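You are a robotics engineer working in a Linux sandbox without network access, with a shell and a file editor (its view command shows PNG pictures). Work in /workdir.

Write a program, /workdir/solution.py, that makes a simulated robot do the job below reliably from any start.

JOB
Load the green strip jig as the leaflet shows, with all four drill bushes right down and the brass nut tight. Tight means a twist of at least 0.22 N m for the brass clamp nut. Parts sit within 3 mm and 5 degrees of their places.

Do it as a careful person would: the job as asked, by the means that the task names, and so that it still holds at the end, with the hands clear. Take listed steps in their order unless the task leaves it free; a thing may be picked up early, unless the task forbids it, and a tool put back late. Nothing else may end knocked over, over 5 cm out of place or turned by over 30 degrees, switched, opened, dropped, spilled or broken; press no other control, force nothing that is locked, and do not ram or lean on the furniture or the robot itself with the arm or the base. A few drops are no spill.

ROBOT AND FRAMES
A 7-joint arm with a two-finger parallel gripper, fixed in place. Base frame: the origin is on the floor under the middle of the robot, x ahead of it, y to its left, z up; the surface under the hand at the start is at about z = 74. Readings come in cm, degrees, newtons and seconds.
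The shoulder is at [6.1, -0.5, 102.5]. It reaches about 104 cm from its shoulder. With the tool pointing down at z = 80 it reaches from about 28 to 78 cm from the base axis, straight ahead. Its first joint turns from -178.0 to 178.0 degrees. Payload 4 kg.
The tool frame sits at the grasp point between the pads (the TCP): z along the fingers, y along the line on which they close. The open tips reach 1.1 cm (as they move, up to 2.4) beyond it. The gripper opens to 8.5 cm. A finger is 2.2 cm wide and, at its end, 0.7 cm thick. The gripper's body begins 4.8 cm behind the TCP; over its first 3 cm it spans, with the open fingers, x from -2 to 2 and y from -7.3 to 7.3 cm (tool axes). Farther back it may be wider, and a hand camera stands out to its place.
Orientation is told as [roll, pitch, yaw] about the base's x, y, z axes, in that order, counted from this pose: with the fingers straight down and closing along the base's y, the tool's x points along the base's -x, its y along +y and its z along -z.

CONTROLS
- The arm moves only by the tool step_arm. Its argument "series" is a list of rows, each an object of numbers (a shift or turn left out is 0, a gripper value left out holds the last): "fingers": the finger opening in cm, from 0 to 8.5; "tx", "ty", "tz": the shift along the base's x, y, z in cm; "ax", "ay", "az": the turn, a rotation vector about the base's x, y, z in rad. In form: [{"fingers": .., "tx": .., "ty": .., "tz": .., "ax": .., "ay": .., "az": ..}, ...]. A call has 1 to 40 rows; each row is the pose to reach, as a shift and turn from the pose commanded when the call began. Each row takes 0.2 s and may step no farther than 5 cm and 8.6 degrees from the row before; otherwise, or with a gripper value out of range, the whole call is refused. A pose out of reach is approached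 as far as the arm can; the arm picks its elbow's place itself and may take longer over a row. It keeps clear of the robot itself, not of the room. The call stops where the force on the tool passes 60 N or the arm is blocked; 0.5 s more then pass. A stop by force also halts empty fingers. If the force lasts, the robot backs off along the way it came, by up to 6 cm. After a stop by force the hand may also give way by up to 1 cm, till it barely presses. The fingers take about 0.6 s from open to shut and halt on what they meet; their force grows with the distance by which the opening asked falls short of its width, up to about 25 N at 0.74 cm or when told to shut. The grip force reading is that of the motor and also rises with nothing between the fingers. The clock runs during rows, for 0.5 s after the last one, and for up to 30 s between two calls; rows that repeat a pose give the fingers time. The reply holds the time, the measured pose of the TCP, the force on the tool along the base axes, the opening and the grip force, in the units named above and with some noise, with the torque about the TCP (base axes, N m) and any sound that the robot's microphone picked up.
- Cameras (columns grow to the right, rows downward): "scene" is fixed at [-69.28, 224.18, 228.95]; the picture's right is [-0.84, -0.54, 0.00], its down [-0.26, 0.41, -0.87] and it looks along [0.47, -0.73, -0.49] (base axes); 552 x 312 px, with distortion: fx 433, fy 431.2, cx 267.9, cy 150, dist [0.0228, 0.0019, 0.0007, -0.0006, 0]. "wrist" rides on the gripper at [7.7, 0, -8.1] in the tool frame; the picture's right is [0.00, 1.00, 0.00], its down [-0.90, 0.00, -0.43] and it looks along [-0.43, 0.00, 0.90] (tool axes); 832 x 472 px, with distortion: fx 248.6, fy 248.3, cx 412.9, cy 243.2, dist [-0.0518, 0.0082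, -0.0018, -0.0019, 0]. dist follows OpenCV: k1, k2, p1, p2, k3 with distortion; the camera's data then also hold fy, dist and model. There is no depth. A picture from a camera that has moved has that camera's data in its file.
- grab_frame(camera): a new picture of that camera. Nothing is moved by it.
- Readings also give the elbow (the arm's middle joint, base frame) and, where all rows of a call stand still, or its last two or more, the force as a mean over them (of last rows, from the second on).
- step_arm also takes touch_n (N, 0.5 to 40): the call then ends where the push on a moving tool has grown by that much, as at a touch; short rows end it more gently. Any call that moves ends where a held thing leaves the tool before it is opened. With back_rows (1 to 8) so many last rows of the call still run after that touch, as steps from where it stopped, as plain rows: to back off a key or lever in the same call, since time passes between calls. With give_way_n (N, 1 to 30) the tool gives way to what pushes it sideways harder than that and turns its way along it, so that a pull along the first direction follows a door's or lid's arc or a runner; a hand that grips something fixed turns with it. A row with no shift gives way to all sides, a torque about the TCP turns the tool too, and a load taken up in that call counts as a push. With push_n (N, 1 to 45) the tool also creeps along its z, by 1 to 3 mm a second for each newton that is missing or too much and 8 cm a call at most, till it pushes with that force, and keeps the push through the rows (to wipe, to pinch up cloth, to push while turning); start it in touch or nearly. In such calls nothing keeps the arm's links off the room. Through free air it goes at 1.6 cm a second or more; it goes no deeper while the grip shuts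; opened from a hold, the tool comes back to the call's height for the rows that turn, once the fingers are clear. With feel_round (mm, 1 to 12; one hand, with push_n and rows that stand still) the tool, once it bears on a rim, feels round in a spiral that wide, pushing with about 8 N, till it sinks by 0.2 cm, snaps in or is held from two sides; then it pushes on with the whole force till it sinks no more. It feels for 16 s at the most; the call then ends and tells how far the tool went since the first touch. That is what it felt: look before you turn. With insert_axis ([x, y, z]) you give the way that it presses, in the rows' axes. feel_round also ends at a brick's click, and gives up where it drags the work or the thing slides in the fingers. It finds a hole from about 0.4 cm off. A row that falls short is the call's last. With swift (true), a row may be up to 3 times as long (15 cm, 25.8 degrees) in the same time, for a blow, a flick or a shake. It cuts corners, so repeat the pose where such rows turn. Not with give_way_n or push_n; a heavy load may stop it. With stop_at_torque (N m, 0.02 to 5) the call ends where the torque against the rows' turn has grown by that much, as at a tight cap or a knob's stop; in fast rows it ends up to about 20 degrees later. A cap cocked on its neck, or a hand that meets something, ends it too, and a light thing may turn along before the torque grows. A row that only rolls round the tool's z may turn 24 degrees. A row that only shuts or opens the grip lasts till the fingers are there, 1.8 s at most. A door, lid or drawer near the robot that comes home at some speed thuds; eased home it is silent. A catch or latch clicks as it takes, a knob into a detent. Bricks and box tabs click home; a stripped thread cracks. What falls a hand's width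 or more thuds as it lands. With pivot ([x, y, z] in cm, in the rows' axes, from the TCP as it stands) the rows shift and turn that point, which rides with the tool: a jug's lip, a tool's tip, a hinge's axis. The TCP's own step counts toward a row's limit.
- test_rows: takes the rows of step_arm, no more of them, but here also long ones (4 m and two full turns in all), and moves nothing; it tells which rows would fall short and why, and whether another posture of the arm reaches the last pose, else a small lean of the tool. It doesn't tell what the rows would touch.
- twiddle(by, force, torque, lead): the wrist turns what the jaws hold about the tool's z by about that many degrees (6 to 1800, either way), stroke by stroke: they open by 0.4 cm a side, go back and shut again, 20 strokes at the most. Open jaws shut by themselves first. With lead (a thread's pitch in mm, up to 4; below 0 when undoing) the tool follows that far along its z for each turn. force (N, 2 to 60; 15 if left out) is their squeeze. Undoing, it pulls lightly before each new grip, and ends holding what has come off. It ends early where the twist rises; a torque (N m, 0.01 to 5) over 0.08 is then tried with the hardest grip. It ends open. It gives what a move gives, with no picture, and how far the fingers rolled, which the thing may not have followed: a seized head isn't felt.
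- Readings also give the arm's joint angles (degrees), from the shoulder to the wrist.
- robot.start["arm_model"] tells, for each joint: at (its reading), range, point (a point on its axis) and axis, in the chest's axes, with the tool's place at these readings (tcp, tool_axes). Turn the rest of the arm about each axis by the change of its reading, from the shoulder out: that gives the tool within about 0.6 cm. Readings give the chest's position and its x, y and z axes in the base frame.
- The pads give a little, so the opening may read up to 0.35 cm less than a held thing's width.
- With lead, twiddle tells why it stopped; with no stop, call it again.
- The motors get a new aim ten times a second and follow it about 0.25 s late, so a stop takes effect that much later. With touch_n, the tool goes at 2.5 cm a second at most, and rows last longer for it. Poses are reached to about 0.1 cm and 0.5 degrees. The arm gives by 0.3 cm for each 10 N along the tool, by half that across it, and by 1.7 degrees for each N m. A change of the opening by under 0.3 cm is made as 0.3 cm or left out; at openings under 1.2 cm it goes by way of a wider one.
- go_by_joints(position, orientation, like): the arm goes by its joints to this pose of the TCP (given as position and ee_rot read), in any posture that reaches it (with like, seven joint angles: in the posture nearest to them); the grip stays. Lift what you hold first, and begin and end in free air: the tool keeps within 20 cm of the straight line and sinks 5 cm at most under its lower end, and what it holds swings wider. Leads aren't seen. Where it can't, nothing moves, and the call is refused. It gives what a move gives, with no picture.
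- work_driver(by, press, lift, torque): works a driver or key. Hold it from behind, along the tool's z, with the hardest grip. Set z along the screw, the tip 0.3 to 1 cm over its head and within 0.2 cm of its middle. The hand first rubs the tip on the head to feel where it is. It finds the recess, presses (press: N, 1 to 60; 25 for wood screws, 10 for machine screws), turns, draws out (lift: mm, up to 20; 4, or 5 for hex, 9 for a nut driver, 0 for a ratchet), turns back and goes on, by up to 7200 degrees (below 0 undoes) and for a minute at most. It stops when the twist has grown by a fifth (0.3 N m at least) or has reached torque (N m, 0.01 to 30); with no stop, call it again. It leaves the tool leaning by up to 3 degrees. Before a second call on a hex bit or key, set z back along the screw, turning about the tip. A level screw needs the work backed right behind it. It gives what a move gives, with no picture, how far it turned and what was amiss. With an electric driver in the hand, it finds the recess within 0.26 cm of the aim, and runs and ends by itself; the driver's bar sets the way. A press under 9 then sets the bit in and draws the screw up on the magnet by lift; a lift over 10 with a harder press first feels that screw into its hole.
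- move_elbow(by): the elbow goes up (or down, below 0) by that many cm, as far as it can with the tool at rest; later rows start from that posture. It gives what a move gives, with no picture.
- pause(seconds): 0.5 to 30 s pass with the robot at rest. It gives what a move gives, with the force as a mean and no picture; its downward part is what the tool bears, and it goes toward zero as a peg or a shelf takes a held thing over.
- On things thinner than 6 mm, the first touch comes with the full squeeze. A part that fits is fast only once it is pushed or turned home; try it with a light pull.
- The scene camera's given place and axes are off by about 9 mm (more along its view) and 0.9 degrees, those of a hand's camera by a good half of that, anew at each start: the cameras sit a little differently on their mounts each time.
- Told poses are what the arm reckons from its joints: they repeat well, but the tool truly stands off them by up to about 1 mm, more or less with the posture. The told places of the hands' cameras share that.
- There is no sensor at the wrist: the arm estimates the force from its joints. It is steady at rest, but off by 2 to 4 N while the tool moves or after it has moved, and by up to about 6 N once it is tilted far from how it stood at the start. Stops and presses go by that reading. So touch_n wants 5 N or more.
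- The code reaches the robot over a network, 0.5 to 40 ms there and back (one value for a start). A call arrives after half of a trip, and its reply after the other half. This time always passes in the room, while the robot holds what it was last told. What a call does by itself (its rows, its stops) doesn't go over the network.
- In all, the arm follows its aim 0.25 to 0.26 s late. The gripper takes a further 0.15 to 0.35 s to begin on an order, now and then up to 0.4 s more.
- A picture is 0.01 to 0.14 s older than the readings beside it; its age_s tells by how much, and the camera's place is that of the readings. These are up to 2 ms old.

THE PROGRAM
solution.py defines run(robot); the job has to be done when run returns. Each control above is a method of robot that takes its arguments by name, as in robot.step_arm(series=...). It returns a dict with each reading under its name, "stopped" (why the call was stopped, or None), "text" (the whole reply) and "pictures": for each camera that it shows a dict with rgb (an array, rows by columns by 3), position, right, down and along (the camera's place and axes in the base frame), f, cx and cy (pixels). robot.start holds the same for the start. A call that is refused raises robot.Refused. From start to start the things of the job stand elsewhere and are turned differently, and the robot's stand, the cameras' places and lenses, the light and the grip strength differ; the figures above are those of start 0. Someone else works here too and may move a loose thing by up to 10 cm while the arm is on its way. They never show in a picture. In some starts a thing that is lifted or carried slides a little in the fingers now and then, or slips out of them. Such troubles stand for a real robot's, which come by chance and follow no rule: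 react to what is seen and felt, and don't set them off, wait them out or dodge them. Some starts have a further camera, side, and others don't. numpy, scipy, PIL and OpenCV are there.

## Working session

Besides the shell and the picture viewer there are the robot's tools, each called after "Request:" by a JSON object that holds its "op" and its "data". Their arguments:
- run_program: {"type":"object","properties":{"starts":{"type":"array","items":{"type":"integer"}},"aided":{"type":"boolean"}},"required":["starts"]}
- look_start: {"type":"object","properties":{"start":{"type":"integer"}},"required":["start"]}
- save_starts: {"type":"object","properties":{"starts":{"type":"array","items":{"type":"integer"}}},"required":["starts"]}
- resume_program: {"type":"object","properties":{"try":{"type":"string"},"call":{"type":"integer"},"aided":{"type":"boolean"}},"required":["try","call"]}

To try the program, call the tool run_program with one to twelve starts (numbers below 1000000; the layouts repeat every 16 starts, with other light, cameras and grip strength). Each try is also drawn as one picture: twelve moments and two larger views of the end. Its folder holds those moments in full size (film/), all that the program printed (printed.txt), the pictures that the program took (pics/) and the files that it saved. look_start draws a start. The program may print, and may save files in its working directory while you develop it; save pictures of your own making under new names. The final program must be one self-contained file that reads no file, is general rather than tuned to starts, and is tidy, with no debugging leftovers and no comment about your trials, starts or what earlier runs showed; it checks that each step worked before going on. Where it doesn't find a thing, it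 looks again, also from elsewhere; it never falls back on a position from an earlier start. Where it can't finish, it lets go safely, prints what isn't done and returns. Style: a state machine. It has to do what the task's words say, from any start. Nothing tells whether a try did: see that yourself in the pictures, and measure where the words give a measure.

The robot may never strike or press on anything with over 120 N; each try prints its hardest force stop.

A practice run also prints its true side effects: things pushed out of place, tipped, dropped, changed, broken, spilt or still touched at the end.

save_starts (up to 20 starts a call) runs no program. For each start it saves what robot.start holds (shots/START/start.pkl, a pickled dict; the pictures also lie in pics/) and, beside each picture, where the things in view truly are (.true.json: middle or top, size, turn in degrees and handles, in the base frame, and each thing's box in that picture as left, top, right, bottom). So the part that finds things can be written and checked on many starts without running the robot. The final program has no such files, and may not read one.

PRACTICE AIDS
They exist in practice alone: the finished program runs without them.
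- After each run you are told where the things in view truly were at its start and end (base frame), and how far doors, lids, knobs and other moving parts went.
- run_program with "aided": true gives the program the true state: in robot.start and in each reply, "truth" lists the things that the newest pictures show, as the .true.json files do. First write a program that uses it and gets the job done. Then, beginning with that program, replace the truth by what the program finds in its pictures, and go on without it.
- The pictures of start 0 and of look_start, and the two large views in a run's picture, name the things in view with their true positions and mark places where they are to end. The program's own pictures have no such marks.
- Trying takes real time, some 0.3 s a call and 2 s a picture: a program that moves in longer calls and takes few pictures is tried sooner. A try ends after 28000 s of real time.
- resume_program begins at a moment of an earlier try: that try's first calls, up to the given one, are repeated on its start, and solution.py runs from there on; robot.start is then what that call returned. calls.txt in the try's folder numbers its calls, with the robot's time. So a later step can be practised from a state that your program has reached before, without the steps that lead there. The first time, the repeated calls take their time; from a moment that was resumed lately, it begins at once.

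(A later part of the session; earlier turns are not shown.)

```bash
cd /workdir; cat dev/src/30_pictures.py dev/src/40_finding.py
```

```text
# ---------------------------------------------------------------- pictures

EDGE_CONTRAST = 0.035    # slope of the log colour, per pixel, that counts as half an edge


def edge_tensor(tones):
    """The sums over the colours of gx * gx, gx * gy and gy * gy."""
    gx = cv2.Scharr(tones, cv2.CV_32F, 1, 0, scale=1 / 32)
    gy = cv2.Scharr(tones, cv2.CV_32F, 0, 1, scale=1 / 32)
    total = np.ones((1, 3), np.float32)
    return [cv2.transform(product, total) for product in (gx * gx, gx * gy, gy * gy)]


def sample(image, pixels):
    pixels = np.asarray(pixels, np.float32)
    return cv2.remap(image, pixels[..., 0], pixels[..., 1], cv2.INTER_LINEAR, borderMode=cv2.BORDER_REPLICATE)


class Shot:
    """A picture of the hand's camera, freed of distortion, with the tool's pose."""

    def __init__(self, picture, tool, opening, mount=None):
        self.tool, self.opening = tool, opening
        self.lens = np.array([[picture["f"], 0, picture["cx"]],
                              [0, picture.get("fy", picture["f"]), picture["cy"]], [0, 0, 1.0]])
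        rgb = np.ascontiguousarray(picture["rgb"], np.uint8)
        self.size = rgb.shape[1::-1]
        maps = cv2.initUndistortRectifyMap(self.lens, np.array(picture.get("dist", [0.0] * 5), float),
                                           None, self.lens, self.size, cv2.CV_32FC1)
        self.rgb = cv2.remap(rgb, *maps, cv2.INTER_CUBIC, borderMode=cv2.BORDER_REPLICATE)
        logs = np.log(cv2.GaussianBlur(self.rgb.astype(np.float32), (0, 0), 0.6) + 20)
        # Tones: brightness, redness (red against blue) and greenness.
        self.tones = cv2.transform(logs, np.float32([[0.3, 0.5, 0.2], [1, 0, -1], [-0.5, 1, -0.5]]))
        self.tensor = cv2.merge(edge_tensor(self.tones))
        # The told axes of the camera, set at the TCP; the mount leads from there to the camera.
        self.stem = shift(*origin(tool))
        self.stem[:3, :3] = Rotation.from_matrix(
            np.column_stack([picture["right"], picture["down"], picture["along"]])).as_matrix()
        self.mount_at(shift(*carry(inverse(self.stem), picture["position"])) if mount is None else mount)

    def mount_at(self, mount):
        self.mount = mount
        self.camera = self.stem @ mount
        self.eye = origin(self.camera)
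        self.matrix = self.lens @ inverse(self.camera)[:3]
        self.clear = self._clear_of_fingers()

    def _clear_of_fingers(self):
        mask = np.zeros(self.size[::-1], np.uint8)
        mask[3:-3, 3:-3] = 1
        for box in finger_boxes(self.opening):
            self._blank(mask, carry(self.tool, box.surface(5)))
        return cv2.erode(mask, np.ones((5, 5), np.uint8))

    def _blank(self, mask, points):
        points = points[(points - self.eye) @ self.camera[:3, 2] > 0.5]
        if len(points):
            cv2.fillConvexPoly(mask, cv2.convexHull(self.pixels(points).round().astype(np.int32)), 0)

    def clear_of(self, things):
        """The pixels that show neither the fingers nor any of these things."""
        mask = self.clear.copy()
        for thing in things:
            for solid in thing.shape.solids:
                self._blank(mask, carry(thing.pose, solid.surface(3)))
        return cv2.erode(mask, np.ones((5, 5), np.uint8))

    def pixels(self, points):
        rays = points @ self.matrix[:, :3].T + self.matrix[:, 3]
        return rays[..., :2] / np.maximum(rays[..., 2:], 1e-3)

    def shows(self, points):
        column, row = np.clip(self.pixels(points), 0, np.subtract(self.size, 1)).round().astype(int).T
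        return (self.clear[row, column] > 0) & ((points - self.eye) @ self.camera[:3, 2] > 1)

    def flatten(self, image, grid, z, without=()):
        """The image as it falls on the level plane at height z, and where that is valid."""
        warp = self.matrix @ np.array([[grid.step, 0, grid.low[0]], [0, grid.step, grid.low[1]], [0, 0, z], [0, 0, 1]])
        flat = cv2.warpPerspective(image, warp, grid.size, flags=cv2.INTER_LINEAR | cv2.WARP_INVERSE_MAP,
                                   borderMode=cv2.BORDER_REPLICATE)
        valid = cv2.warpPerspective(self.clear_of(without), warp, grid.size,
                                    flags=cv2.INTER_NEAREST | cv2.WARP_INVERSE_MAP)
        return flat, (valid > 0) & (warp[2, 0] * grid.columns + warp[2, 1] * grid.rows + warp[2, 2] > 1)


class Grid:
    """A map of the bench as seen from above: columns run along x, rows along y."""

    def __init__(self, low, high, step):
        self.low, self.step = np.array(low[:2], float), step
        self.size = tuple(int(n) for n in np.ceil((np.array(high[:2]) - self.low) / step))
        self.columns = np.arange(self.size[0], dtype=np.float32)[None]
        self.rows = np.arange(self.size[1], dtype=np.float32)[:, None]

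    def points(self, cells, z):
        cells = np.asarray(cells, float)
        return np.concatenate([self.low + self.step * cells, np.full(cells.shape[:-1] + (1,), z)], -1)

    def cells(self, points):
        return (np.asarray(points)[..., :2] - self.low) / self.step

    def holds(self, point):
        return bool(np.all((self.cells(point) > 0) & (self.cells(point) < self.size)))

    def away_from(self, point):
        column, row = self.cells(point).astype(np.float32)
        return np.hypot(self.columns - column, self.rows - row) * np.float32(self.step)


def match_grain(shots, bench, coarse):
    """Patches of the bench top that two shots share: both shots' indices and camera rays."""
    eyes = np.array([shot.eye for shot in shots])
    grid = Grid(eyes.min(0) - 30, eyes.max(0) + 30, 0.11)
    maps = []
    for shot in shots:
        flat, valid = shot.flatten(np.ascontiguousarray(shot.tones[..., 0]), grid, bench)
        grain = cv2.GaussianBlur(flat, (0, 0), 0.8) - cv2.GaussianBlur(flat, (0, 0), 6)
        valid &= grid.away_from(shot.eye) < 1.2 * (shot.eye[2] - bench)
        maps.append((np.clip(grain * 600 + 128, 0, 255).astype(np.uint8),
                     cv2.erode(valid.astype(np.uint8), np.ones((35, 35), np.uint8), borderValue=0)))
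    pairs, cells = [], []
    for i, j in itertools.combinations(range(len(shots)), 2):
        left, top, width, height = cv2.boundingRect(maps[i][1] & maps[j][1])
        if min(width, height) < 60:
            continue
        window = np.s_[top - 17:top + height + 17, left - 17:left + width + 17]
        first, second = maps[i][0][window].copy(), maps[j][0][window].copy()
        here = cv2.goodFeaturesToTrack(first, 60, 0.005, 20, mask=maps[i][1][window] & maps[j][1][window], blockSize=13)
        if here is None:
            continue
        there, tracked, _ = cv2.calcOpticalFlowPyrLK(first, second, here, None, winSize=(25, 25), maxLevel=2 * coarse)
        for a, b in zip(here[tracked > 0], there[tracked > 0]):
            if np.abs(a - b).max() < (30 if coarse else 3):
                patches = (cv2.getRectSubPix(first, (25, 25), a.tolist()),
                           cv2.getRectSubPix(second, (25, 25), np.clip(b, 0, (width + 33, height + 33)).tolist()))
                if cv2.matchTemplate(*patches, cv2.TM_CCOEFF_NORMED)[0, 0] > 0.8:
                    pairs.append((i, j))
                    cells.append(np.array([a, b]) + (left - 17, top - 17))
    pairs = np.array(pairs, int).reshape(-1, 2)
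    points = grid.points(np.reshape(cells, (-1, 2, 2)), bench)
    axes = np.array([shot.camera[:3, :3] for shot in shots])
    return pairs, np.einsum("npij,npi->npj", axes[pairs], points - eyes[pairs])


def calibrate(shots, bench):
    """Find the camera's true mount and the bench's height from the grain of the wood.

    The shots are given the new mount.  Returns the height, or None if too little matched.
    """
    told, stems = shots[0].mount, np.array([shot.stem for shot in shots])
    guess = np.zeros(7)
    for coarse in (True, True, False):
        pairs, rays = match_grain(shots, bench + guess[6], coarse)
        if len(pairs) < 80:
            return None

        def gaps(values):
            cameras = (stems @ told @ nudge(values))[pairs]
            world, eyes = np.einsum("npij,npj->npi", cameras[..., :3, :3], rays), cameras[..., :3, 3]
            hits = eyes + world * (bench + values[6] - eyes[..., 2:]) / world[..., 2:]
            return (hits[:, 0, :2] - hits[:, 1, :2]).ravel()

        for scale in (0.15, 0.03):
            guess = least_squares(gaps, guess, loss="cauchy", f_scale=scale).x
        for shot in shots:
            shot.mount_at(told @ nudge(guess))
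    return bench + guess[6] if np.median(np.abs(gaps(guess))) < 0.1 else None


# ---------------------------------------------------------------- finding things by their edges

LEVEL = np.eye(6)[[0, 1, 5]]    # the freedoms of a thing on a level surface: x, y and yaw
FOUND = 0.34                    # the score from which a thing counts as seen; bare wood gives 0.15
STILL_THERE = 0.28              # the same for a thing that is expected
BARE = 0.09                     # the most relief that bare wood shows


def visible_edges(thing, shot, others=()):
    """A thing's edge points in view: places, pixels and their normals in the picture."""
    points, tangents = thing.shape.outline(carry(inverse(thing.pose), shot.eye))
    points, tangents = carry(thing.pose, points), tangents @ thing.pose[:3, :3].T
    keep = shot.shows(points)
    sight = (thing.middle - shot.eye) / np.linalg.norm(thing.middle - shot.eye)
    for other in others:
        aside = np.linalg.norm(np.cross(other.middle - shot.eye, sight))
        if keep.any() and aside < other.shape.radius + thing.shape.radius:
            keep &= ~other.hides(points, shot.eye)
    points, tangents = points[keep], tangents[keep]
    pixels = shot.pixels(points)
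    run = shot.pixels(points + 0.01 * tangents) - pixels
    return points, pixels, run[:, ::-1] * (1, -1) / (np.linalg.norm(run, axis=1, keepdims=True) + 1e-9)


def nearest_edges(shot, pixels, normals, width):
    """For each point, the gap in pixels to the best edge of the picture nearby, and its merit (0 to 1)."""
    offsets = 0.5 * np.arange(-round(5 * width) - 1, round(5 * width) + 2)
    xx, xy, yy = np.moveaxis(sample(shot.tensor, pixels[:, None] + offsets[:, None] * normals[:, None]), -1, 0)
    nx, ny = normals[:, :1], normals[:, 1:]
    across = np.maximum(xx * nx * nx + 2 * xy * nx * ny + yy * ny * ny, 0)
    match = np.maximum(2 * across - xx - yy, 0) / (xx + yy + EDGE_CONTRAST ** 2)
    left, middle, right = np.sqrt(across[:, :-2]), np.sqrt(across[:, 1:-1]), np.sqrt(across[:, 2:])
    merit = ((middle > left) & (middle >= right)) * (match * np.exp(-0.5 * (offsets / width) ** 2))[:, 1:-1]
    best = np.arange(len(pixels)), merit.argmax(1)
    bend = np.minimum(left[best] - 2 * middle[best] + right[best], -1e-9)
    return offsets[best[1] + 1] + 0.25 * np.clip((left[best] - right[best]) / bend, -1, 1), merit[best]


def edge_score(thing, shots, others=()):
    """The mean merit of a thing's edges; near shots count for more."""
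    total = count = 0.0
    for shot in shots:
        _, pixels, normals = visible_edges(thing, shot, others)
        if len(pixels):
            weight = (25 / max(np.linalg.norm(thing.middle - shot.eye), 15)) ** 2
            total += weight * nearest_edges(shot, pixels, normals, 0.8)[1].sum()
            count += weight * len(pixels)
    return total / (count + 12)


def fit(thing, shots, others=(), freedoms=LEVEL, slack=(3, 2, 1.5, 1, 1)):
    """Move a thing until its edges lie on those in the shots; `slack` is the search width in pixels.

    Each freedom is a shift and a rotation vector about the thing's middle.
    """
    thing = Thing(thing.shape, thing.pose)
    shots = [shot for shot in shots if shot.shows(thing.surface).any()]
    for width in slack:
        centre, found = thing.middle, []
        for shot in shots:
            points, pixels, normals = visible_edges(thing, shot, others)
            if len(points):
                pull = np.stack([((shot.pixels(points + 0.01 * axis) - pixels) * normals).sum(1) * 100
                                 for axis in np.eye(3)], 1)
                slopes = np.hstack([pull, np.cross(points - centre, pull)]) @ freedoms.T
                found.append((slopes, *nearest_edges(shot, pixels, normals, width)))
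        if not found:
            break
        slopes, gaps, merits = map(np.concatenate, zip(*found))
        step = np.zeros(len(freedoms))
        for _ in range(4):
            weighted = slopes.T * merits / (1 + ((gaps - slopes @ step) / (0.6 * width)) ** 2)
            step = np.linalg.solve(weighted @ slopes + 20 * np.eye(len(step)), weighted @ gaps)
        thing.pose = shift(*centre) @ nudge(step @ freedoms) @ shift(*-centre) @ thing.pose
    thing.score = edge_score(thing, shots, others)
    return thing


def scan(shape, poses, axes, reach, shots, without=(), count=4):
    """Try each pose at all shifts up to `reach` along two axes, and return the likeliest things."""
    steps = spread(-reach, reach, 0.15)
    shifts = np.stack(np.meshgrid(steps, steps), -1).reshape(-1, 2) @ np.asarray(axes, float)
    totals, counts = np.zeros((len(poses), len(shifts))), np.full((len(poses), 1), 12.0)
    for shot in shots:
        xx, xy, yy = cv2.split(shot.tensor)
        directions = cv2.merge([part * shot.clear_of(without) / (xx + yy + EDGE_CONTRAST ** 2) for part in (xx - yy, 2 * xy)])
        for i, pose in enumerate(poses):
            points, _, normals = visible_edges(Thing(shape, pose), shot)
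            points, normals = points[::1 + len(points) // 100], normals[::1 + len(points) // 100]
            if len(points):
                doubled = np.column_stack([normals[:, 0] ** 2 - normals[:, 1] ** 2, 2 * normals.prod(1)])
                seen = sample(directions, shot.pixels(points + shifts[:, None]))
                totals[i] += seen.reshape(len(shifts), -1) @ doubled.ravel()
                counts[i] += len(points)
    scores = totals / counts
    return [Thing(shape, shift(*shifts[scores[i].argmax()]) @ poses[i], scores[i].max())
            for i in np.argsort(-scores.max(1))[:count]]


def direction_map(shots, grid, z):
    """The edges on the level plane at height z, agreed between the shots, as exp(2i * angle)."""
    total = np.zeros(grid.size[::-1], np.complex64)
    weights = np.zeros(grid.size[::-1], np.float32)
    for shot in shots:
        flat, valid = shot.flatten(shot.tones, grid, z)
        height = np.float32(shot.eye[2] - z)
        squared = grid.away_from(shot.eye) ** 2 + height ** 2
        weight = valid * (height / squared) ** 2
        xx, xy, yy = edge_tensor(flat)
        faint = np.float32(EDGE_CONTRAST * grid.step * shot.lens[0, 0]) ** 2 / squared
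        total += (xx - yy + np.complex64(2j) * xy) * (weight / (xx + yy + faint))
        weights += weight
    return total / (weights + np.float32(2e-4))


def relief_map(shots, grid, z, without):
    """How much the shots disagree about the plane at height z; NaN where fewer than two show it."""
    sums, squares = np.zeros((2, *grid.size[::-1], 3), np.float32)
    weights, squared_weights = np.zeros((2, *grid.size[::-1], 1), np.float32)
    wide = (int(6 / grid.step),) * 2
    for shot in shots:
        flat, valid = shot.flatten(shot.tones, grid, z, without)
        height, away = np.float32(shot.eye[2] - z), grid.away_from(shot.eye)
        mask = (valid & (away < 1.6 * height)).astype(np.float32)[..., None]
        detail = (cv2.GaussianBlur(flat, (0, 0), 0.15 / grid.step)
                  - cv2.blur(flat * mask, wide) / (cv2.blur(mask, wide)[..., None] + np.float32(1e-6)))
        weight = mask * (height / (away ** 2 + height ** 2))[..., None]
        sums += weight * detail
        squares += weight * detail ** 2
        weights += weight
        squared_weights += weight ** 2
    spare = weights ** 2 - squared_weights
    relief = np.sqrt(np.maximum((squares * weights - sums ** 2) / (spare + 1e-12), 0).sum(-1))
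    return np.where(spare[..., 0] > 0.1 * weights[..., 0] ** 2, relief, np.nan)


def peaks(image, grid, apart):
    """The cells (column, row) that are the highest within `apart`, highest first."""
    rows, columns = np.nonzero(image == ndimage.maximum_filter(image, int(2 * apart / grid.step) | 1))
    order = np.argsort(-image[rows, columns])
    return np.column_stack([columns[order], rows[order]])


def sweep(image, grid, places, stamp, yaws, count):
    """Slide and turn a stamp over a map.  Returns the best (score, pose), best first.

    The stamp's values stand at `places` (x + iy); complex values are directions and turn with it.
    """
    places = places / grid.step
    size = [fft.next_fast_len(n + int(np.abs(places).max()) + 2) for n in image.shape]
    spectrum = fft.fft2(image, size)
    best, best_yaw = np.full(image.shape, -1, np.float32), np.zeros(image.shape, np.float32)
    for yaw in yaws:
        spin = np.exp(1j * np.radians(yaw))
        kernel, cells = np.zeros(size, np.complex64), (places * spin).round()
        np.add.at(kernel, (cells.imag.astype(int), cells.real.astype(int)),
                  stamp * spin ** 2 if np.iscomplexobj(stamp) else stamp)
        score = fft.ifft2(spectrum * fft.fft2(kernel).conj()).real[:grid.size[1], :grid.size[0]]
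        best_yaw[score > best] = yaw
        np.maximum(best, score, out=best)
    return [(float(best[row, column]), shift(*grid.points((column, row), 0)) @ turn("z", best_yaw[row, column]))
            for column, row in peaks(best, grid, 0.8)[:count]]


def upright_guesses(shape, shots, grid, floor, count):
    """Where the top edges in the shots suggest a shape that stands upright on the level `floor`."""
    top = shape.solids[0].surface(5)[:, 2].max()
    points, tangents = shape.outline(np.array([0.0, 0.0, 1000.0]))
    keep = (np.abs(points[:, 2] - top) < 0.75) & (np.abs(tangents[:, 2]) < 0.5)
    stamp = -(tangents[keep] @ (1, 1j, 0)) ** 2 / keep.sum()
    yaws = [0] if shape.round else np.arange(0, 360 if shape is BLOCK else 180, 45 / shape.length)
    found = sweep(direction_map(shots, grid, floor + top), grid, points[keep] @ (1, 1j, 0), stamp, yaws, count)
    return [Thing(shape, shift(z=floor) @ pose, score) for score, pose in found if score > 0.3]


def resting(shape, tilt):
    """The pose of a shape that rests on z = 0, its middle over the origin and its top tilted toward x."""
    pose = turn("y", tilt) @ shift(*-shape.middle)
    return shift(z=-carry(pose, shape.surface)[:, 2].min()) @ pose


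def best_of(things):
    """The thing with the highest score, or None if none counts as seen."""
    return max((thing for thing in things if thing.score > FOUND), key=lambda thing: thing.score, default=None)


def area_under(shots, margin, step):
    eyes = np.array([shot.eye for shot in shots])
    return Grid(eyes.min(0) - margin, eyes.max(0) + margin, step)


def find_jig(shots, bench):
    guesses = upright_guesses(JIG, shots, area_under(shots, 30, 0.17), bench, 4)
    return best_of(fit(guess, shots, slack=(4, 3, 2, 1.5, 1)) for guess in guesses)


def find_leaflet(shots, bench, facing):
    """The leaflet, by the step from wood to paper along its lower edge; it stands toward `facing`."""
    grid = area_under(shots, 55, 0.5)
    maps = [shot.flatten(cv2.blur(shot.tones[..., 0] - 2 * shot.tones[..., 1], (3, 3)), grid, bench) for shot in shots]
    seen = sum(valid.astype(np.float32) for _, valid in maps)
    paleness = sum(flat * valid for flat, valid in maps) / np.maximum(seen, 1)
    wood = np.median(paleness[(seen > 0) & (grid.away_from(np.mean([shot.eye for shot in shots], 0)) < 20)])
    paleness = np.clip(paleness - wood, -0.3, 0.7) * (seen > 0)
    half = LEAFLET.width / 2
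    paper = (spread(0, 3, 0.5)[:, None] + 1j * spread(-half, half, 0.5)).ravel()
    around = (spread(-3, 3, 0.5)[:, None] + 1j * spread(-half - 4, half + 4, 0.5)).ravel()
    around = around[(around.real < 0) | (np.abs(around.imag) > half + 1)]
    stamp = np.concatenate([np.full(len(paper), 1 / len(paper)), np.full(len(around), -1 / len(around))])
    guesses = sweep(paleness, grid, np.concatenate([paper, around]), stamp, facing + np.arange(-80, 81, 2), 4)
    return best_of(fit(Thing(LEAFLET, shift(z=bench) @ pose @ shift(y=aside) @ LEAFLET_STAND), shots, slack=(9, 6, 4, 3, 2, 1.5))
                   for _, pose in guesses for aside in (-2, 0, 2))
```

```bash
cd /workdir; cat dev/src/50_scene.py dev/src/60_arm.py
```

```text
# ---------------------------------------------------------------- what stands on the bench

class Scene:
    def __init__(self, bench, jig, leaflet):
        self.bench, self.jig, self.leaflet = bench, jig, leaflet
        self.seated = []    # the parts in the jig, in the order of SEATS
        self.loose = []     # the other parts, and the block

    @property
    def things(self):
        return [self.leaflet, self.jig, *self.seated, *self.loose]

    def others(self, thing):
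        return [other for other in self.things if other is not thing]

    def place_of(self, seat):
        return self.jig.pose @ shift(seat.along, 0, seat.foot)

    def loose_of(self, shape):
        return [thing for thing in self.loose if thing.shape is shape]

    def missing(self):
        """The shapes of which fewer are known than the job needs."""
        needed = [seat.shape for seat in SEATS[len(self.seated):]]
        return [shape for shape in RESTS if len(self.loose_of(shape)) < needed.count(shape)]

    def update(self, shots, grid):
        """Find anew the loose things that these shots show within the grid."""
        shown = [thing for thing in self.loose if self._shown(thing, shots) and grid.holds(thing.middle)]
        self.loose = [thing for thing in self.loose if thing not in shown]
        needed = {BLOCK} | {seat.shape for seat in SEATS[len(self.seated):]}
        for kinds in ((PLATE, BLOCK, STRIP), (NUT, COLLAR, LARGE, SMALL)):
            guesses = [thing for thing in shown if thing.shape in kinds and not self._in_block(thing)]
            for shape in needed.intersection(kinds):
                guesses += upright_guesses(shape, shots, grid, self.bench, 5 if shape.round else 2)
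            self._admit(guesses, shots)
        for block in self.loose_of(BLOCK):
            self._admit([Thing(shape, block.pose @ shift(x, 0, BLOCK_FLOOR)) for shape in needed & {LARGE, SMALL}
                         for x, diameter in BLOCK.holes if diameter > 2 * shape.solids[1].radius], shots, block)
        self._explain_relief(shots, grid)

    def confirm(self, shot, near):
        """Refit the loose things round a point to one shot; False if one of them is not there."""
        all_there = True
        for thing in self.loose:
            if thing.distance(near) < 12 and self._shown(thing, [shot]):
                seen = fit(thing, [shot], self.others(thing))
                all_there &= seen.score > STILL_THERE
                if seen.score > FOUND and thing.distance(near) < 3:
                    thing.pose = seen.pose
        return all_there

    def _shown(self, thing, shots):
        points = thing.surface[thing.surface[:, 2] > thing.middle[2]]
        hiders = [other for other in self.others(thing) if not other.shape.round]
        shares = [np.mean(shot.shows(points) & ~np.any([other.hides(points, shot.eye) for other in hiders], axis=0))
                  for shot in shots if angle_between(shot.eye - thing.middle, UP) < 55]
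        return max(shares, default=0) > 0.6

    def _in_block(self, thing):
        return thing.shape.round and any(block.overlaps(thing) for block in self.loose_of(BLOCK))

    def _admit(self, guesses, shots, holder=None):
        """Fit the guesses and take on those that are seen, the best first."""
        def has_room(thing):
            return not any(thing.overlaps(other) for other in self.others(holder))

        fitted = [fit(guess, shots, self.things) for guess in guesses if has_room(guess)]
        for thing in sorted(fitted, key=lambda thing: -thing.score):
            if thing.score > FOUND and has_room(thing) and self._shown(thing, shots):
                self.loose.append(thing)

    def _explain_relief(self, shots, grid):
        """Look for missing round parts, however they lie, where something unknown stands on the bench."""
        if not any(shape.round for shape in self.missing()):
            return
        raised = np.clip(np.nan_to_num(relief_map(shots, grid, self.bench, self.things)) - BARE, 0, BARE) / BARE
        lumps = cv2.GaussianBlur(raised, (0, 0), 0.7 / grid.step) - cv2.GaussianBlur(raised, (0, 0), 3 / grid.step)
        for column, row in peaks(lumps, grid, 1.5)[:12]:
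            if lumps[row, column] > 0.2:
                self.seek_at(grid.points((column, row), self.bench), self.missing(), shots, self.things)

    def seek_at(self, point, shapes, shots, without):
        """Try round shapes in every way that they can rest on the level of a point, near that point."""
        near = [shot for shot in shots if shot.shows(point[None] + UP)[0]]
        near = sorted(near, key=lambda shot: np.linalg.norm(shot.eye - point))[:4]
        guesses = []
        for shape in shapes:
            for tilt in RESTS[shape] if shape.round else ():
                yaws = range(0, 360, 15) if tilt % 180 else (0,)
                poses = [shift(*point) @ turn("z", yaw) @ resting(shape, tilt) for yaw in yaws]
                guesses += scan(shape, poses, np.eye(3)[:2], 1.8, near, without, 3)
        self._admit(guesses, near)

    def clearance(self, tool, opening, obstacles, held=None, floor=0.0):
        """The least gap from the hand, and what it holds, to the obstacles and to a level above the bench."""
        moving = [Thing(hand_shape(round(opening, 1)), tool)] + ([Thing(held.shape, tool @ held.pose)] if held else [])
        points = np.vstack([thing.surface for thing in obstacles])
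        points = points[np.linalg.norm(points - carry(tool, (0, 0, -9)), axis=1) < 23]
        return min(min(thing.distance(points).min(initial=10), thing.surface[:, 2].min() - self.bench - floor)
                   for thing in moving)


# ---------------------------------------------------------------- the arm

DOWN = np.diag([-1.0, 1.0, -1.0, 1.0])    # the tool at roll, pitch and yaw 0
CAMERA_PLACE = np.array([7.7, 0.0, -8.1])


def tool_pose(point, heading, pitch):
    """The tool with its camera side toward `heading` and its fingers pitched up toward that side."""
    return shift(*point) @ turn("z", heading + 180) @ turn("y", pitch) @ DOWN


def heading_of(tool):
    return bearing(tool[:3, 1]) + 90


def pitch_of(tool):
    return float(np.degrees(np.arctan2(tool[:3, 2] @ toward(heading_of(tool)), -tool[2, 2])))


def change(start, goal):
    """The shift and the rotation vector (rad) from one pose to another, along the base's axes."""
    return np.concatenate([origin(goal) - origin(start), Rotation.from_matrix(goal[:3, :3] @ start[:3, :3].T).as_rotvec()])


def moved(pose, step):
    """The pose after a shift and a turn about its own origin, given along the base's axes."""
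    return shift(*origin(pose)) @ nudge(step) @ shift(*-origin(pose)) @ pose


def row_to(start, goal):
    return dict(zip(("tx", "ty", "tz", "ax", "ay", "az"), change(start, goal).tolist()))


def eased(count):
    """Shares of a way, one for each of `count` rows, that start and end slowly."""
    speeds = np.minimum(np.minimum(np.arange(count) + 1, count - np.arange(count)), 3)
    return np.cumsum(speeds) / speeds.sum()


class Arm:
    def __init__(self, robot):
        self.robot, self.mount = robot, None
        self.note(robot.start)
        model = robot.start["arm_model"]
        joints = np.array(model["point"])
        self.shoulder = np.array(robot.start["chest position"]) + (*joints[0, :2], joints[1, 2])
        self.upper, self.fore, self.hand = np.linalg.norm(
            np.diff([joints[1], joints[3], joints[5], model["tcp"]], axis=0), axis=1)

    def note(self, reply):
        self.reply, self.opening, self.wrist = reply, reply["grip_width"], reply["joint angles"][6]
        self.pose = shift(*reply["position"]) @ turn("xyz", reply["ee_rot"]) @ DOWN
        return reply.get("stopped")

    def azimuth(self, point):
        return bearing(point - self.shoulder)

    def radius(self, point):
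        return float(np.hypot(*(point - self.shoulder)[:2]))

    def at(self, radius, azimuth, z):
        return self.shoulder * (1, 1, 0) + radius * toward(azimuth) + z * UP

    def spare_reach(self, tool):
        wrist = carry(tool, (0, 0, -self.hand))
        return self.upper + self.fore - 1.5 - np.linalg.norm(wrist - self.shoulder)

    def reaches(self, tool):
        """Whether the arm gets there with its elbow up and its wrist well inside its ranges."""
        line = carry(tool, (0, 0, -self.hand)) - self.shoulder
        length = np.linalg.norm(line)
        if length < 30 or self.spare_reach(tool) < 0:
            return False
        rise = np.arctan2(line[2], np.hypot(*line[:2])) - np.arccos(
            (self.fore ** 2 + length ** 2 - self.upper ** 2) / (2 * self.fore * length))
        forearm = (np.cos(rise) * toward(bearing(line)) + np.sin(rise) * UP) @ tool[:3, :3]
        return 12 < angle_between(forearm, UP) < 110 and abs(bearing(forearm)) < 155

    def polar(self, tool):
        """Radius, azimuth and height of the TCP, the heading against the azimuth, and the pitch."""
        point = origin(tool)
        azimuth = self.azimuth(point)
        return np.array([self.radius(point), azimuth, point[2], wrap(heading_of(tool) - azimuth), pitch_of(tool)])

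    def from_polar(self, values):
        radius, azimuth, z, swing, pitch = values
        return tool_pose(self.at(radius, azimuth, z), azimuth + swing, pitch)

    def unwind(self, azimuth, z):
        """Go to a posture with the elbow up and the wrist in the middle of its range."""
        self.note(self.robot.go_by_joints(position=self.at(50, azimuth, z).tolist(), like=[azimuth, 20, 0, 80, 0, 80, 0],
                                          orientation=[0, 0, wrap(azimuth - 180)]))

    def follow(self, poses, **options):
        """Pass through the poses, one a row, and rest at the last.  Returns why it stopped, if it did."""
        start, rows = self.pose, []
        for i, pose in enumerate(poses):
            rows.append(row_to(start, pose))
            last = i == len(poses) - 1
            if last or len(rows) == 38 or np.linalg.norm(change(start, pose)[3:]) > 2.7:
                stopped = self.note(self.robot.step_arm(series=rows + rows[-1:] * last, **options))
                if stopped:
                    return stopped
                start, rows = pose, []
        return None

    def slide(self, goal, stride=2.0, **options):
        """Go straight to a pose, by at most `stride` a row."""
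        step = change(self.pose, goal)
        length = max(np.linalg.norm(step[:3]) / stride, np.degrees(np.linalg.norm(step[3:])) / 7)
        return self.follow([moved(self.pose, share * step) for share in eased(int(length) + 3)], **options)

    def settle(self, goal):
        """Take out what is left of the error at a pose in free air."""
        error = change(self.pose, goal)
        if np.linalg.norm(error[:3]) > 0.025 or np.degrees(np.linalg.norm(error[3:])) > 0.15:
            return self.slide(goal)
        return None

    def rise(self, height, stride=2.0):
        return self.slide(shift(z=height) @ self.pose, stride)

    def feel_down(self, z, force=6.0, stride=0.3):
        """Go straight down until the TCP is at height z or meets something."""
        return self.slide(shift(z=z - self.pose[2, 3]) @ self.pose, stride, touch_n=force)

    def fingers(self, opening):
        self.note(self.robot.step_arm(series=[{"fingers": float(min(opening, FULL_OPENING))}] * 3))

    def shoot(self):
        shot = Shot(self.robot.grab_frame(camera="wrist")["pictures"]["wrist"], self.pose, self.opening, self.mount)
        self.mount = shot.mount
        return shot
```

```bash
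cd /workdir; cat dev/src/70_planning.py
```

```text
# ---------------------------------------------------------------- choosing ways and grips

TRAVEL_FLOOR = 3.3    # no loose thing is higher than this
RAKE_OPENING = 7.0
# Upright: the height of the middle of what the pads take, and the least height of the finger tips.
GRIPS = {STRIP: (0.6, 0.2), PLATE: (0.7, 0.2), LARGE: (2.0, 1.55), SMALL: (2.0, 1.55), COLLAR: (0.7, 0.25), NUT: (1.2, 0.5)}


@dataclass
class Grip:
    """How to take a part: the tool's pose, the width held, the opening to come with, and the part in the hand."""

    tool: np.ndarray
    width: float
    opening: float
    held: Thing
    cost: float
    target: np.ndarray = None    # where the part is then put
    seat: Seat = None            # the seat in the jig, if that is where


def plan_way(arm, scene, goal, held=None):
    """Poses, one a row, from the arm's pose to `goal`, round the robot and over all that stands in the way."""
    start, end = arm.polar(arm.pose), arm.polar(goal)
    end[1] = start[1] + wrap(end[1] - start[1])
    start[3] = arm.wrist + wrap(start[3] - arm.wrist)
    span = np.abs(end - start) * (1, np.radians(start[0]), 0, 0.2, 0.3)
    marks = np.linspace(start, end, int(np.linalg.norm(span) / 1.5) + 2)
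    obstacles = [scene.leaflet, scene.jig, *scene.seated]
    for mark in marks[1:-1]:
        for _ in range(40):
            mark[0] += min(arm.spare_reach(arm.from_polar(mark)), 0)
            if scene.clearance(arm.from_polar(mark), arm.opening, obstacles, held, TRAVEL_FLOOR) > 0.8:
                break
            mark[2] += 0.7
    apart = np.abs(np.subtract.outer(*[np.arange(len(marks))] * 2))
    marks[:, 2] = (marks[:, 2] - np.maximum(apart - 1, 0)).max(1)
    marks = np.vstack([start, marks, end])
    poses = [arm.from_polar(mark) for mark in marks]
    steps = np.array([change(a, b) for a, b in zip(poses, poses[1:])])
    rows = np.cumsum([0, *np.maximum(np.linalg.norm(steps[:, :3], axis=1) / (2.5 if held else 4.0),
                                     np.degrees(np.linalg.norm(steps[:, 3:], axis=1)) / 7) + 1e-6])
    shares = eased(int(rows[-1]) + 3)
    way = [arm.from_polar([np.interp(share * rows[-1], rows, column) for column in marks.T]) for share in shares]
    first, last = inverse(poses[0]) @ arm.pose, inverse(poses[-1]) @ goal
    return [pose @ nudge(change(np.eye(4), first) * (1 - share) + change(np.eye(4), last) * share)
            for pose, share in zip(way, shares)]


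def plan_view(arm, scene, eye, target, swing=0.0):
    """A pose that shows `target` from `eye`, or from as near there as the arm can get."""
    outward = toward(arm.azimuth(eye))
    for back in range(0, 40, 2):
        place = eye + back * (0.3 * UP - outward)
        heading = arm.azimuth(place) + swing
        slant = np.degrees(np.arctan2((target - place) @ toward(heading), place[2] - target[2]))
        for pitch in slant + np.array([10, 20, 30, 0]):
            tool = tool_pose((0, 0, 0), heading, pitch)
            tool = shift(*place - carry(tool, CAMERA_PLACE)) @ tool
            if arm.reaches(tool) and scene.clearance(tool, FULL_OPENING, scene.things, floor=TRAVEL_FLOOR) > 1:
                return tool
    return None


def sides_of(part):
    """The ways to have a part between the pads: its pose, the point taken, the closing direction, width and cost."""
    shape, point = part.shape, (0, 0, GRIPS[part.shape][0])
    if not shape.round:
        return [(pose, (along, 0, point[2]), pose[:3, 1], shape.width, 0.4 * along ** 2)
                for pose in (part.pose, part.pose @ turn("z", 180)) for along in (0, -1.5, 1.5, -3, 3)]
    if not 30 < part.tilt < 150:
        poses = [part.pose @ turn("z", spin) for spin in range(0, 360, 15)]
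        return [(pose, point, pose[:3, 1], shape.width, 0) for pose in poses]
    pose, along = shift(*origin(part.pose)) @ turn("z", bearing(part.axis)) @ turn("y", part.tilt), toward(bearing(part.axis))
    return ([(pose, point, s * pose[:3, 1], shape.width, 0) for s in BOTH]
            + [(pose, shape.middle, s * along, np.ptp(part.surface @ along), 6) for s in BOTH])


def grips_on(part):
    """All the grips on a part, not yet checked for reach or room."""
    tips = part.pose[2, 3] + GRIPS[part.shape][1] if part.tilt <= 30 else part.surface[:, 2].min() + 0.2
    for pose, point, closing, width, cost in sides_of(part):
        tip = finger_tip(width)
        for pitch in range(-24, 65, 8):
            tool = tool_pose((0, 0, 0), bearing(closing) + 90, pitch)
            # A pitched pad has one low corner, and the part is taken near that one.
            contact = carry(tool, (-np.clip(0.015 * pitch, -0.5, 0.5), 0, tip - 0.6))
            corner = carry(tool, [(-PAD, 0, tip), (PAD, 0, tip)])[:, 2].min()
            tool = shift(*(carry(pose, point) - contact)[:2], tips - corner) @ tool
            yield Grip(tool, width, width, Thing(part.shape, inverse(tool) @ pose), cost + abs(pitch) / 12)


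def room_round(scene, tool, openings, part):
    """The gap beside the hand at these openings; 0 if it would touch anything but the part."""
    others = scene.others(part)
    if min(scene.clearance(tool, opening, others) for opening in openings) < 0.1:
        return 0.0
    return min(scene.clearance(shift(z=0.7) @ tool, opening, others) for opening in openings)


def choose_grip(arm, scene, part, targets):
    """The best grip that takes a part and sets it at one of the targets, given as (pose, cost)."""
    def in_reach(tool):
        return arm.reaches(tool) and arm.reaches(shift(z=5) @ tool)

    pairs = []
    for grip in grips_on(part):
        for target, cost in targets if in_reach(grip.tool) else ():
            there = target @ inverse(grip.held.pose)
            if abs(there[2, 1]) < 0.1 and -42 < pitch_of(there) < 66 and in_reach(there):
                first, second = arm.polar(grip.tool)[3], arm.polar(there)[3]
                cost += grip.cost + abs(pitch_of(there)) / 24 + (abs(first) + abs(second - first)) / 300
                pairs.append((cost, grip, target, there))
    best, rooms = None, {}
    for cost, grip, target, there in sorted(pairs, key=lambda pair: pair[0]):
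        if best and cost >= best.cost:
            break
        if id(grip) not in rooms:
            rooms[id(grip)] = max((min(room_round(scene, grip.tool, (grip.width, grip.width + extra), part), extra / 2), extra)
                                  for extra in (1.8, 1.2, 0.7))
        gap, extra = rooms[id(grip)]
        cost += 4 * (0.9 - gap)
        if gap > 0.2 and (not best or cost < best.cost) and room_round(scene, there, (grip.width, grip.width + 0.9), part):
            best = Grip(grip.tool, grip.width, grip.width + extra, grip.held, cost, target)
    return best


def grip_to_seat(arm, scene, part, seat):
    grip = choose_grip(arm, scene, part, [(scene.place_of(seat) @ turn("z", spin), 0) for spin in (0, 180)])
    if grip:
        grip.seat = seat
    return grip


def spare_places(arm, scene, part):
    """Places in front of the jig, as (pose, cost), to set a part down: upright, or else lying crosswise."""
    shape, others = part.shape, scene.others(part)
    radius, azimuth = arm.radius(scene.jig.middle), arm.azimuth(scene.jig.middle)
    spots = [arm.at(r, azimuth + a, scene.bench) for r in np.arange(radius - 18, radius, 2) for a in range(-36, 37, 4)]
    spot = max(spots, key=lambda spot: min(shape.radius + 8, *(other.distance(spot + UP) for other in others))
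               - 0.03 * np.linalg.norm(spot - part.middle) - 0.05 * abs(arm.radius(spot) - 54))
    places = []
    for yaw in range(-180, 180, 20):
        place = shift(*spot) @ turn("z", arm.azimuth(spot) + yaw)
        places += [(place @ resting(shape, tilt), 0) for tilt in ((0, 180) if shape is COLLAR else (0,))]
        if shape.round and part.tilt > 30:
            places.append((place @ resting(shape, part.tilt if part.tilt < 150 else 90), 12 + abs(abs(yaw) - 100) / 10))
    return [(pose, cost) for pose, cost in places if min(Thing(shape, pose).gap_to(other) for other in others) > 1]


def plan_rake(arm, scene, part, seat):
    """Two poses between which the open fingers draw a bar, that lies too far out, into reach."""
    normal = part.pose[:3, 1] * np.sign(part.pose[:3, 1] @ (part.middle - arm.shoulder))
    others, tip = scene.others(part), finger_tip(RAKE_OPENING)
    for pitch in range(16, 57, 8):
        tool = tool_pose((0, 0, 0), bearing(normal), pitch)
        corner = origin(part.pose) + normal * (2.7 + 1.1 * np.tan(np.radians(pitch))) + 0.35 * UP
        tool = shift(*corner - carry(tool, (-PAD, 0, tip))) @ tool
        if not (arm.reaches(tool) and arm.reaches(shift(z=5) @ tool) and room_round(scene, tool, [RAKE_OPENING], part) > 0.4):
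            continue
        for length, slant in itertools.product(range(4, 25, 2), (0, -20, 20, -40, 40)):
            pull = -length * toward(bearing(normal) + slant)
            stages = [shift(*share * pull) for share in np.linspace(0.2, 1, length)]
            if all(min(Thing(part.shape, stage @ part.pose).gap_to(other) for other in others) > 0.5
                   and room_round(scene, stage @ tool, [RAKE_OPENING], part) > 0.4 for stage in stages):
                scene.loose.remove(part)
                grip = grip_to_seat(arm, scene, Thing(part.shape, shift(*pull * (1 - 2 / length)) @ part.pose), seat)
                scene.loose.append(part)
                if grip and arm.reaches(stages[-1] @ tool):
                    return tool, stages[-1] @ tool
    return None
```

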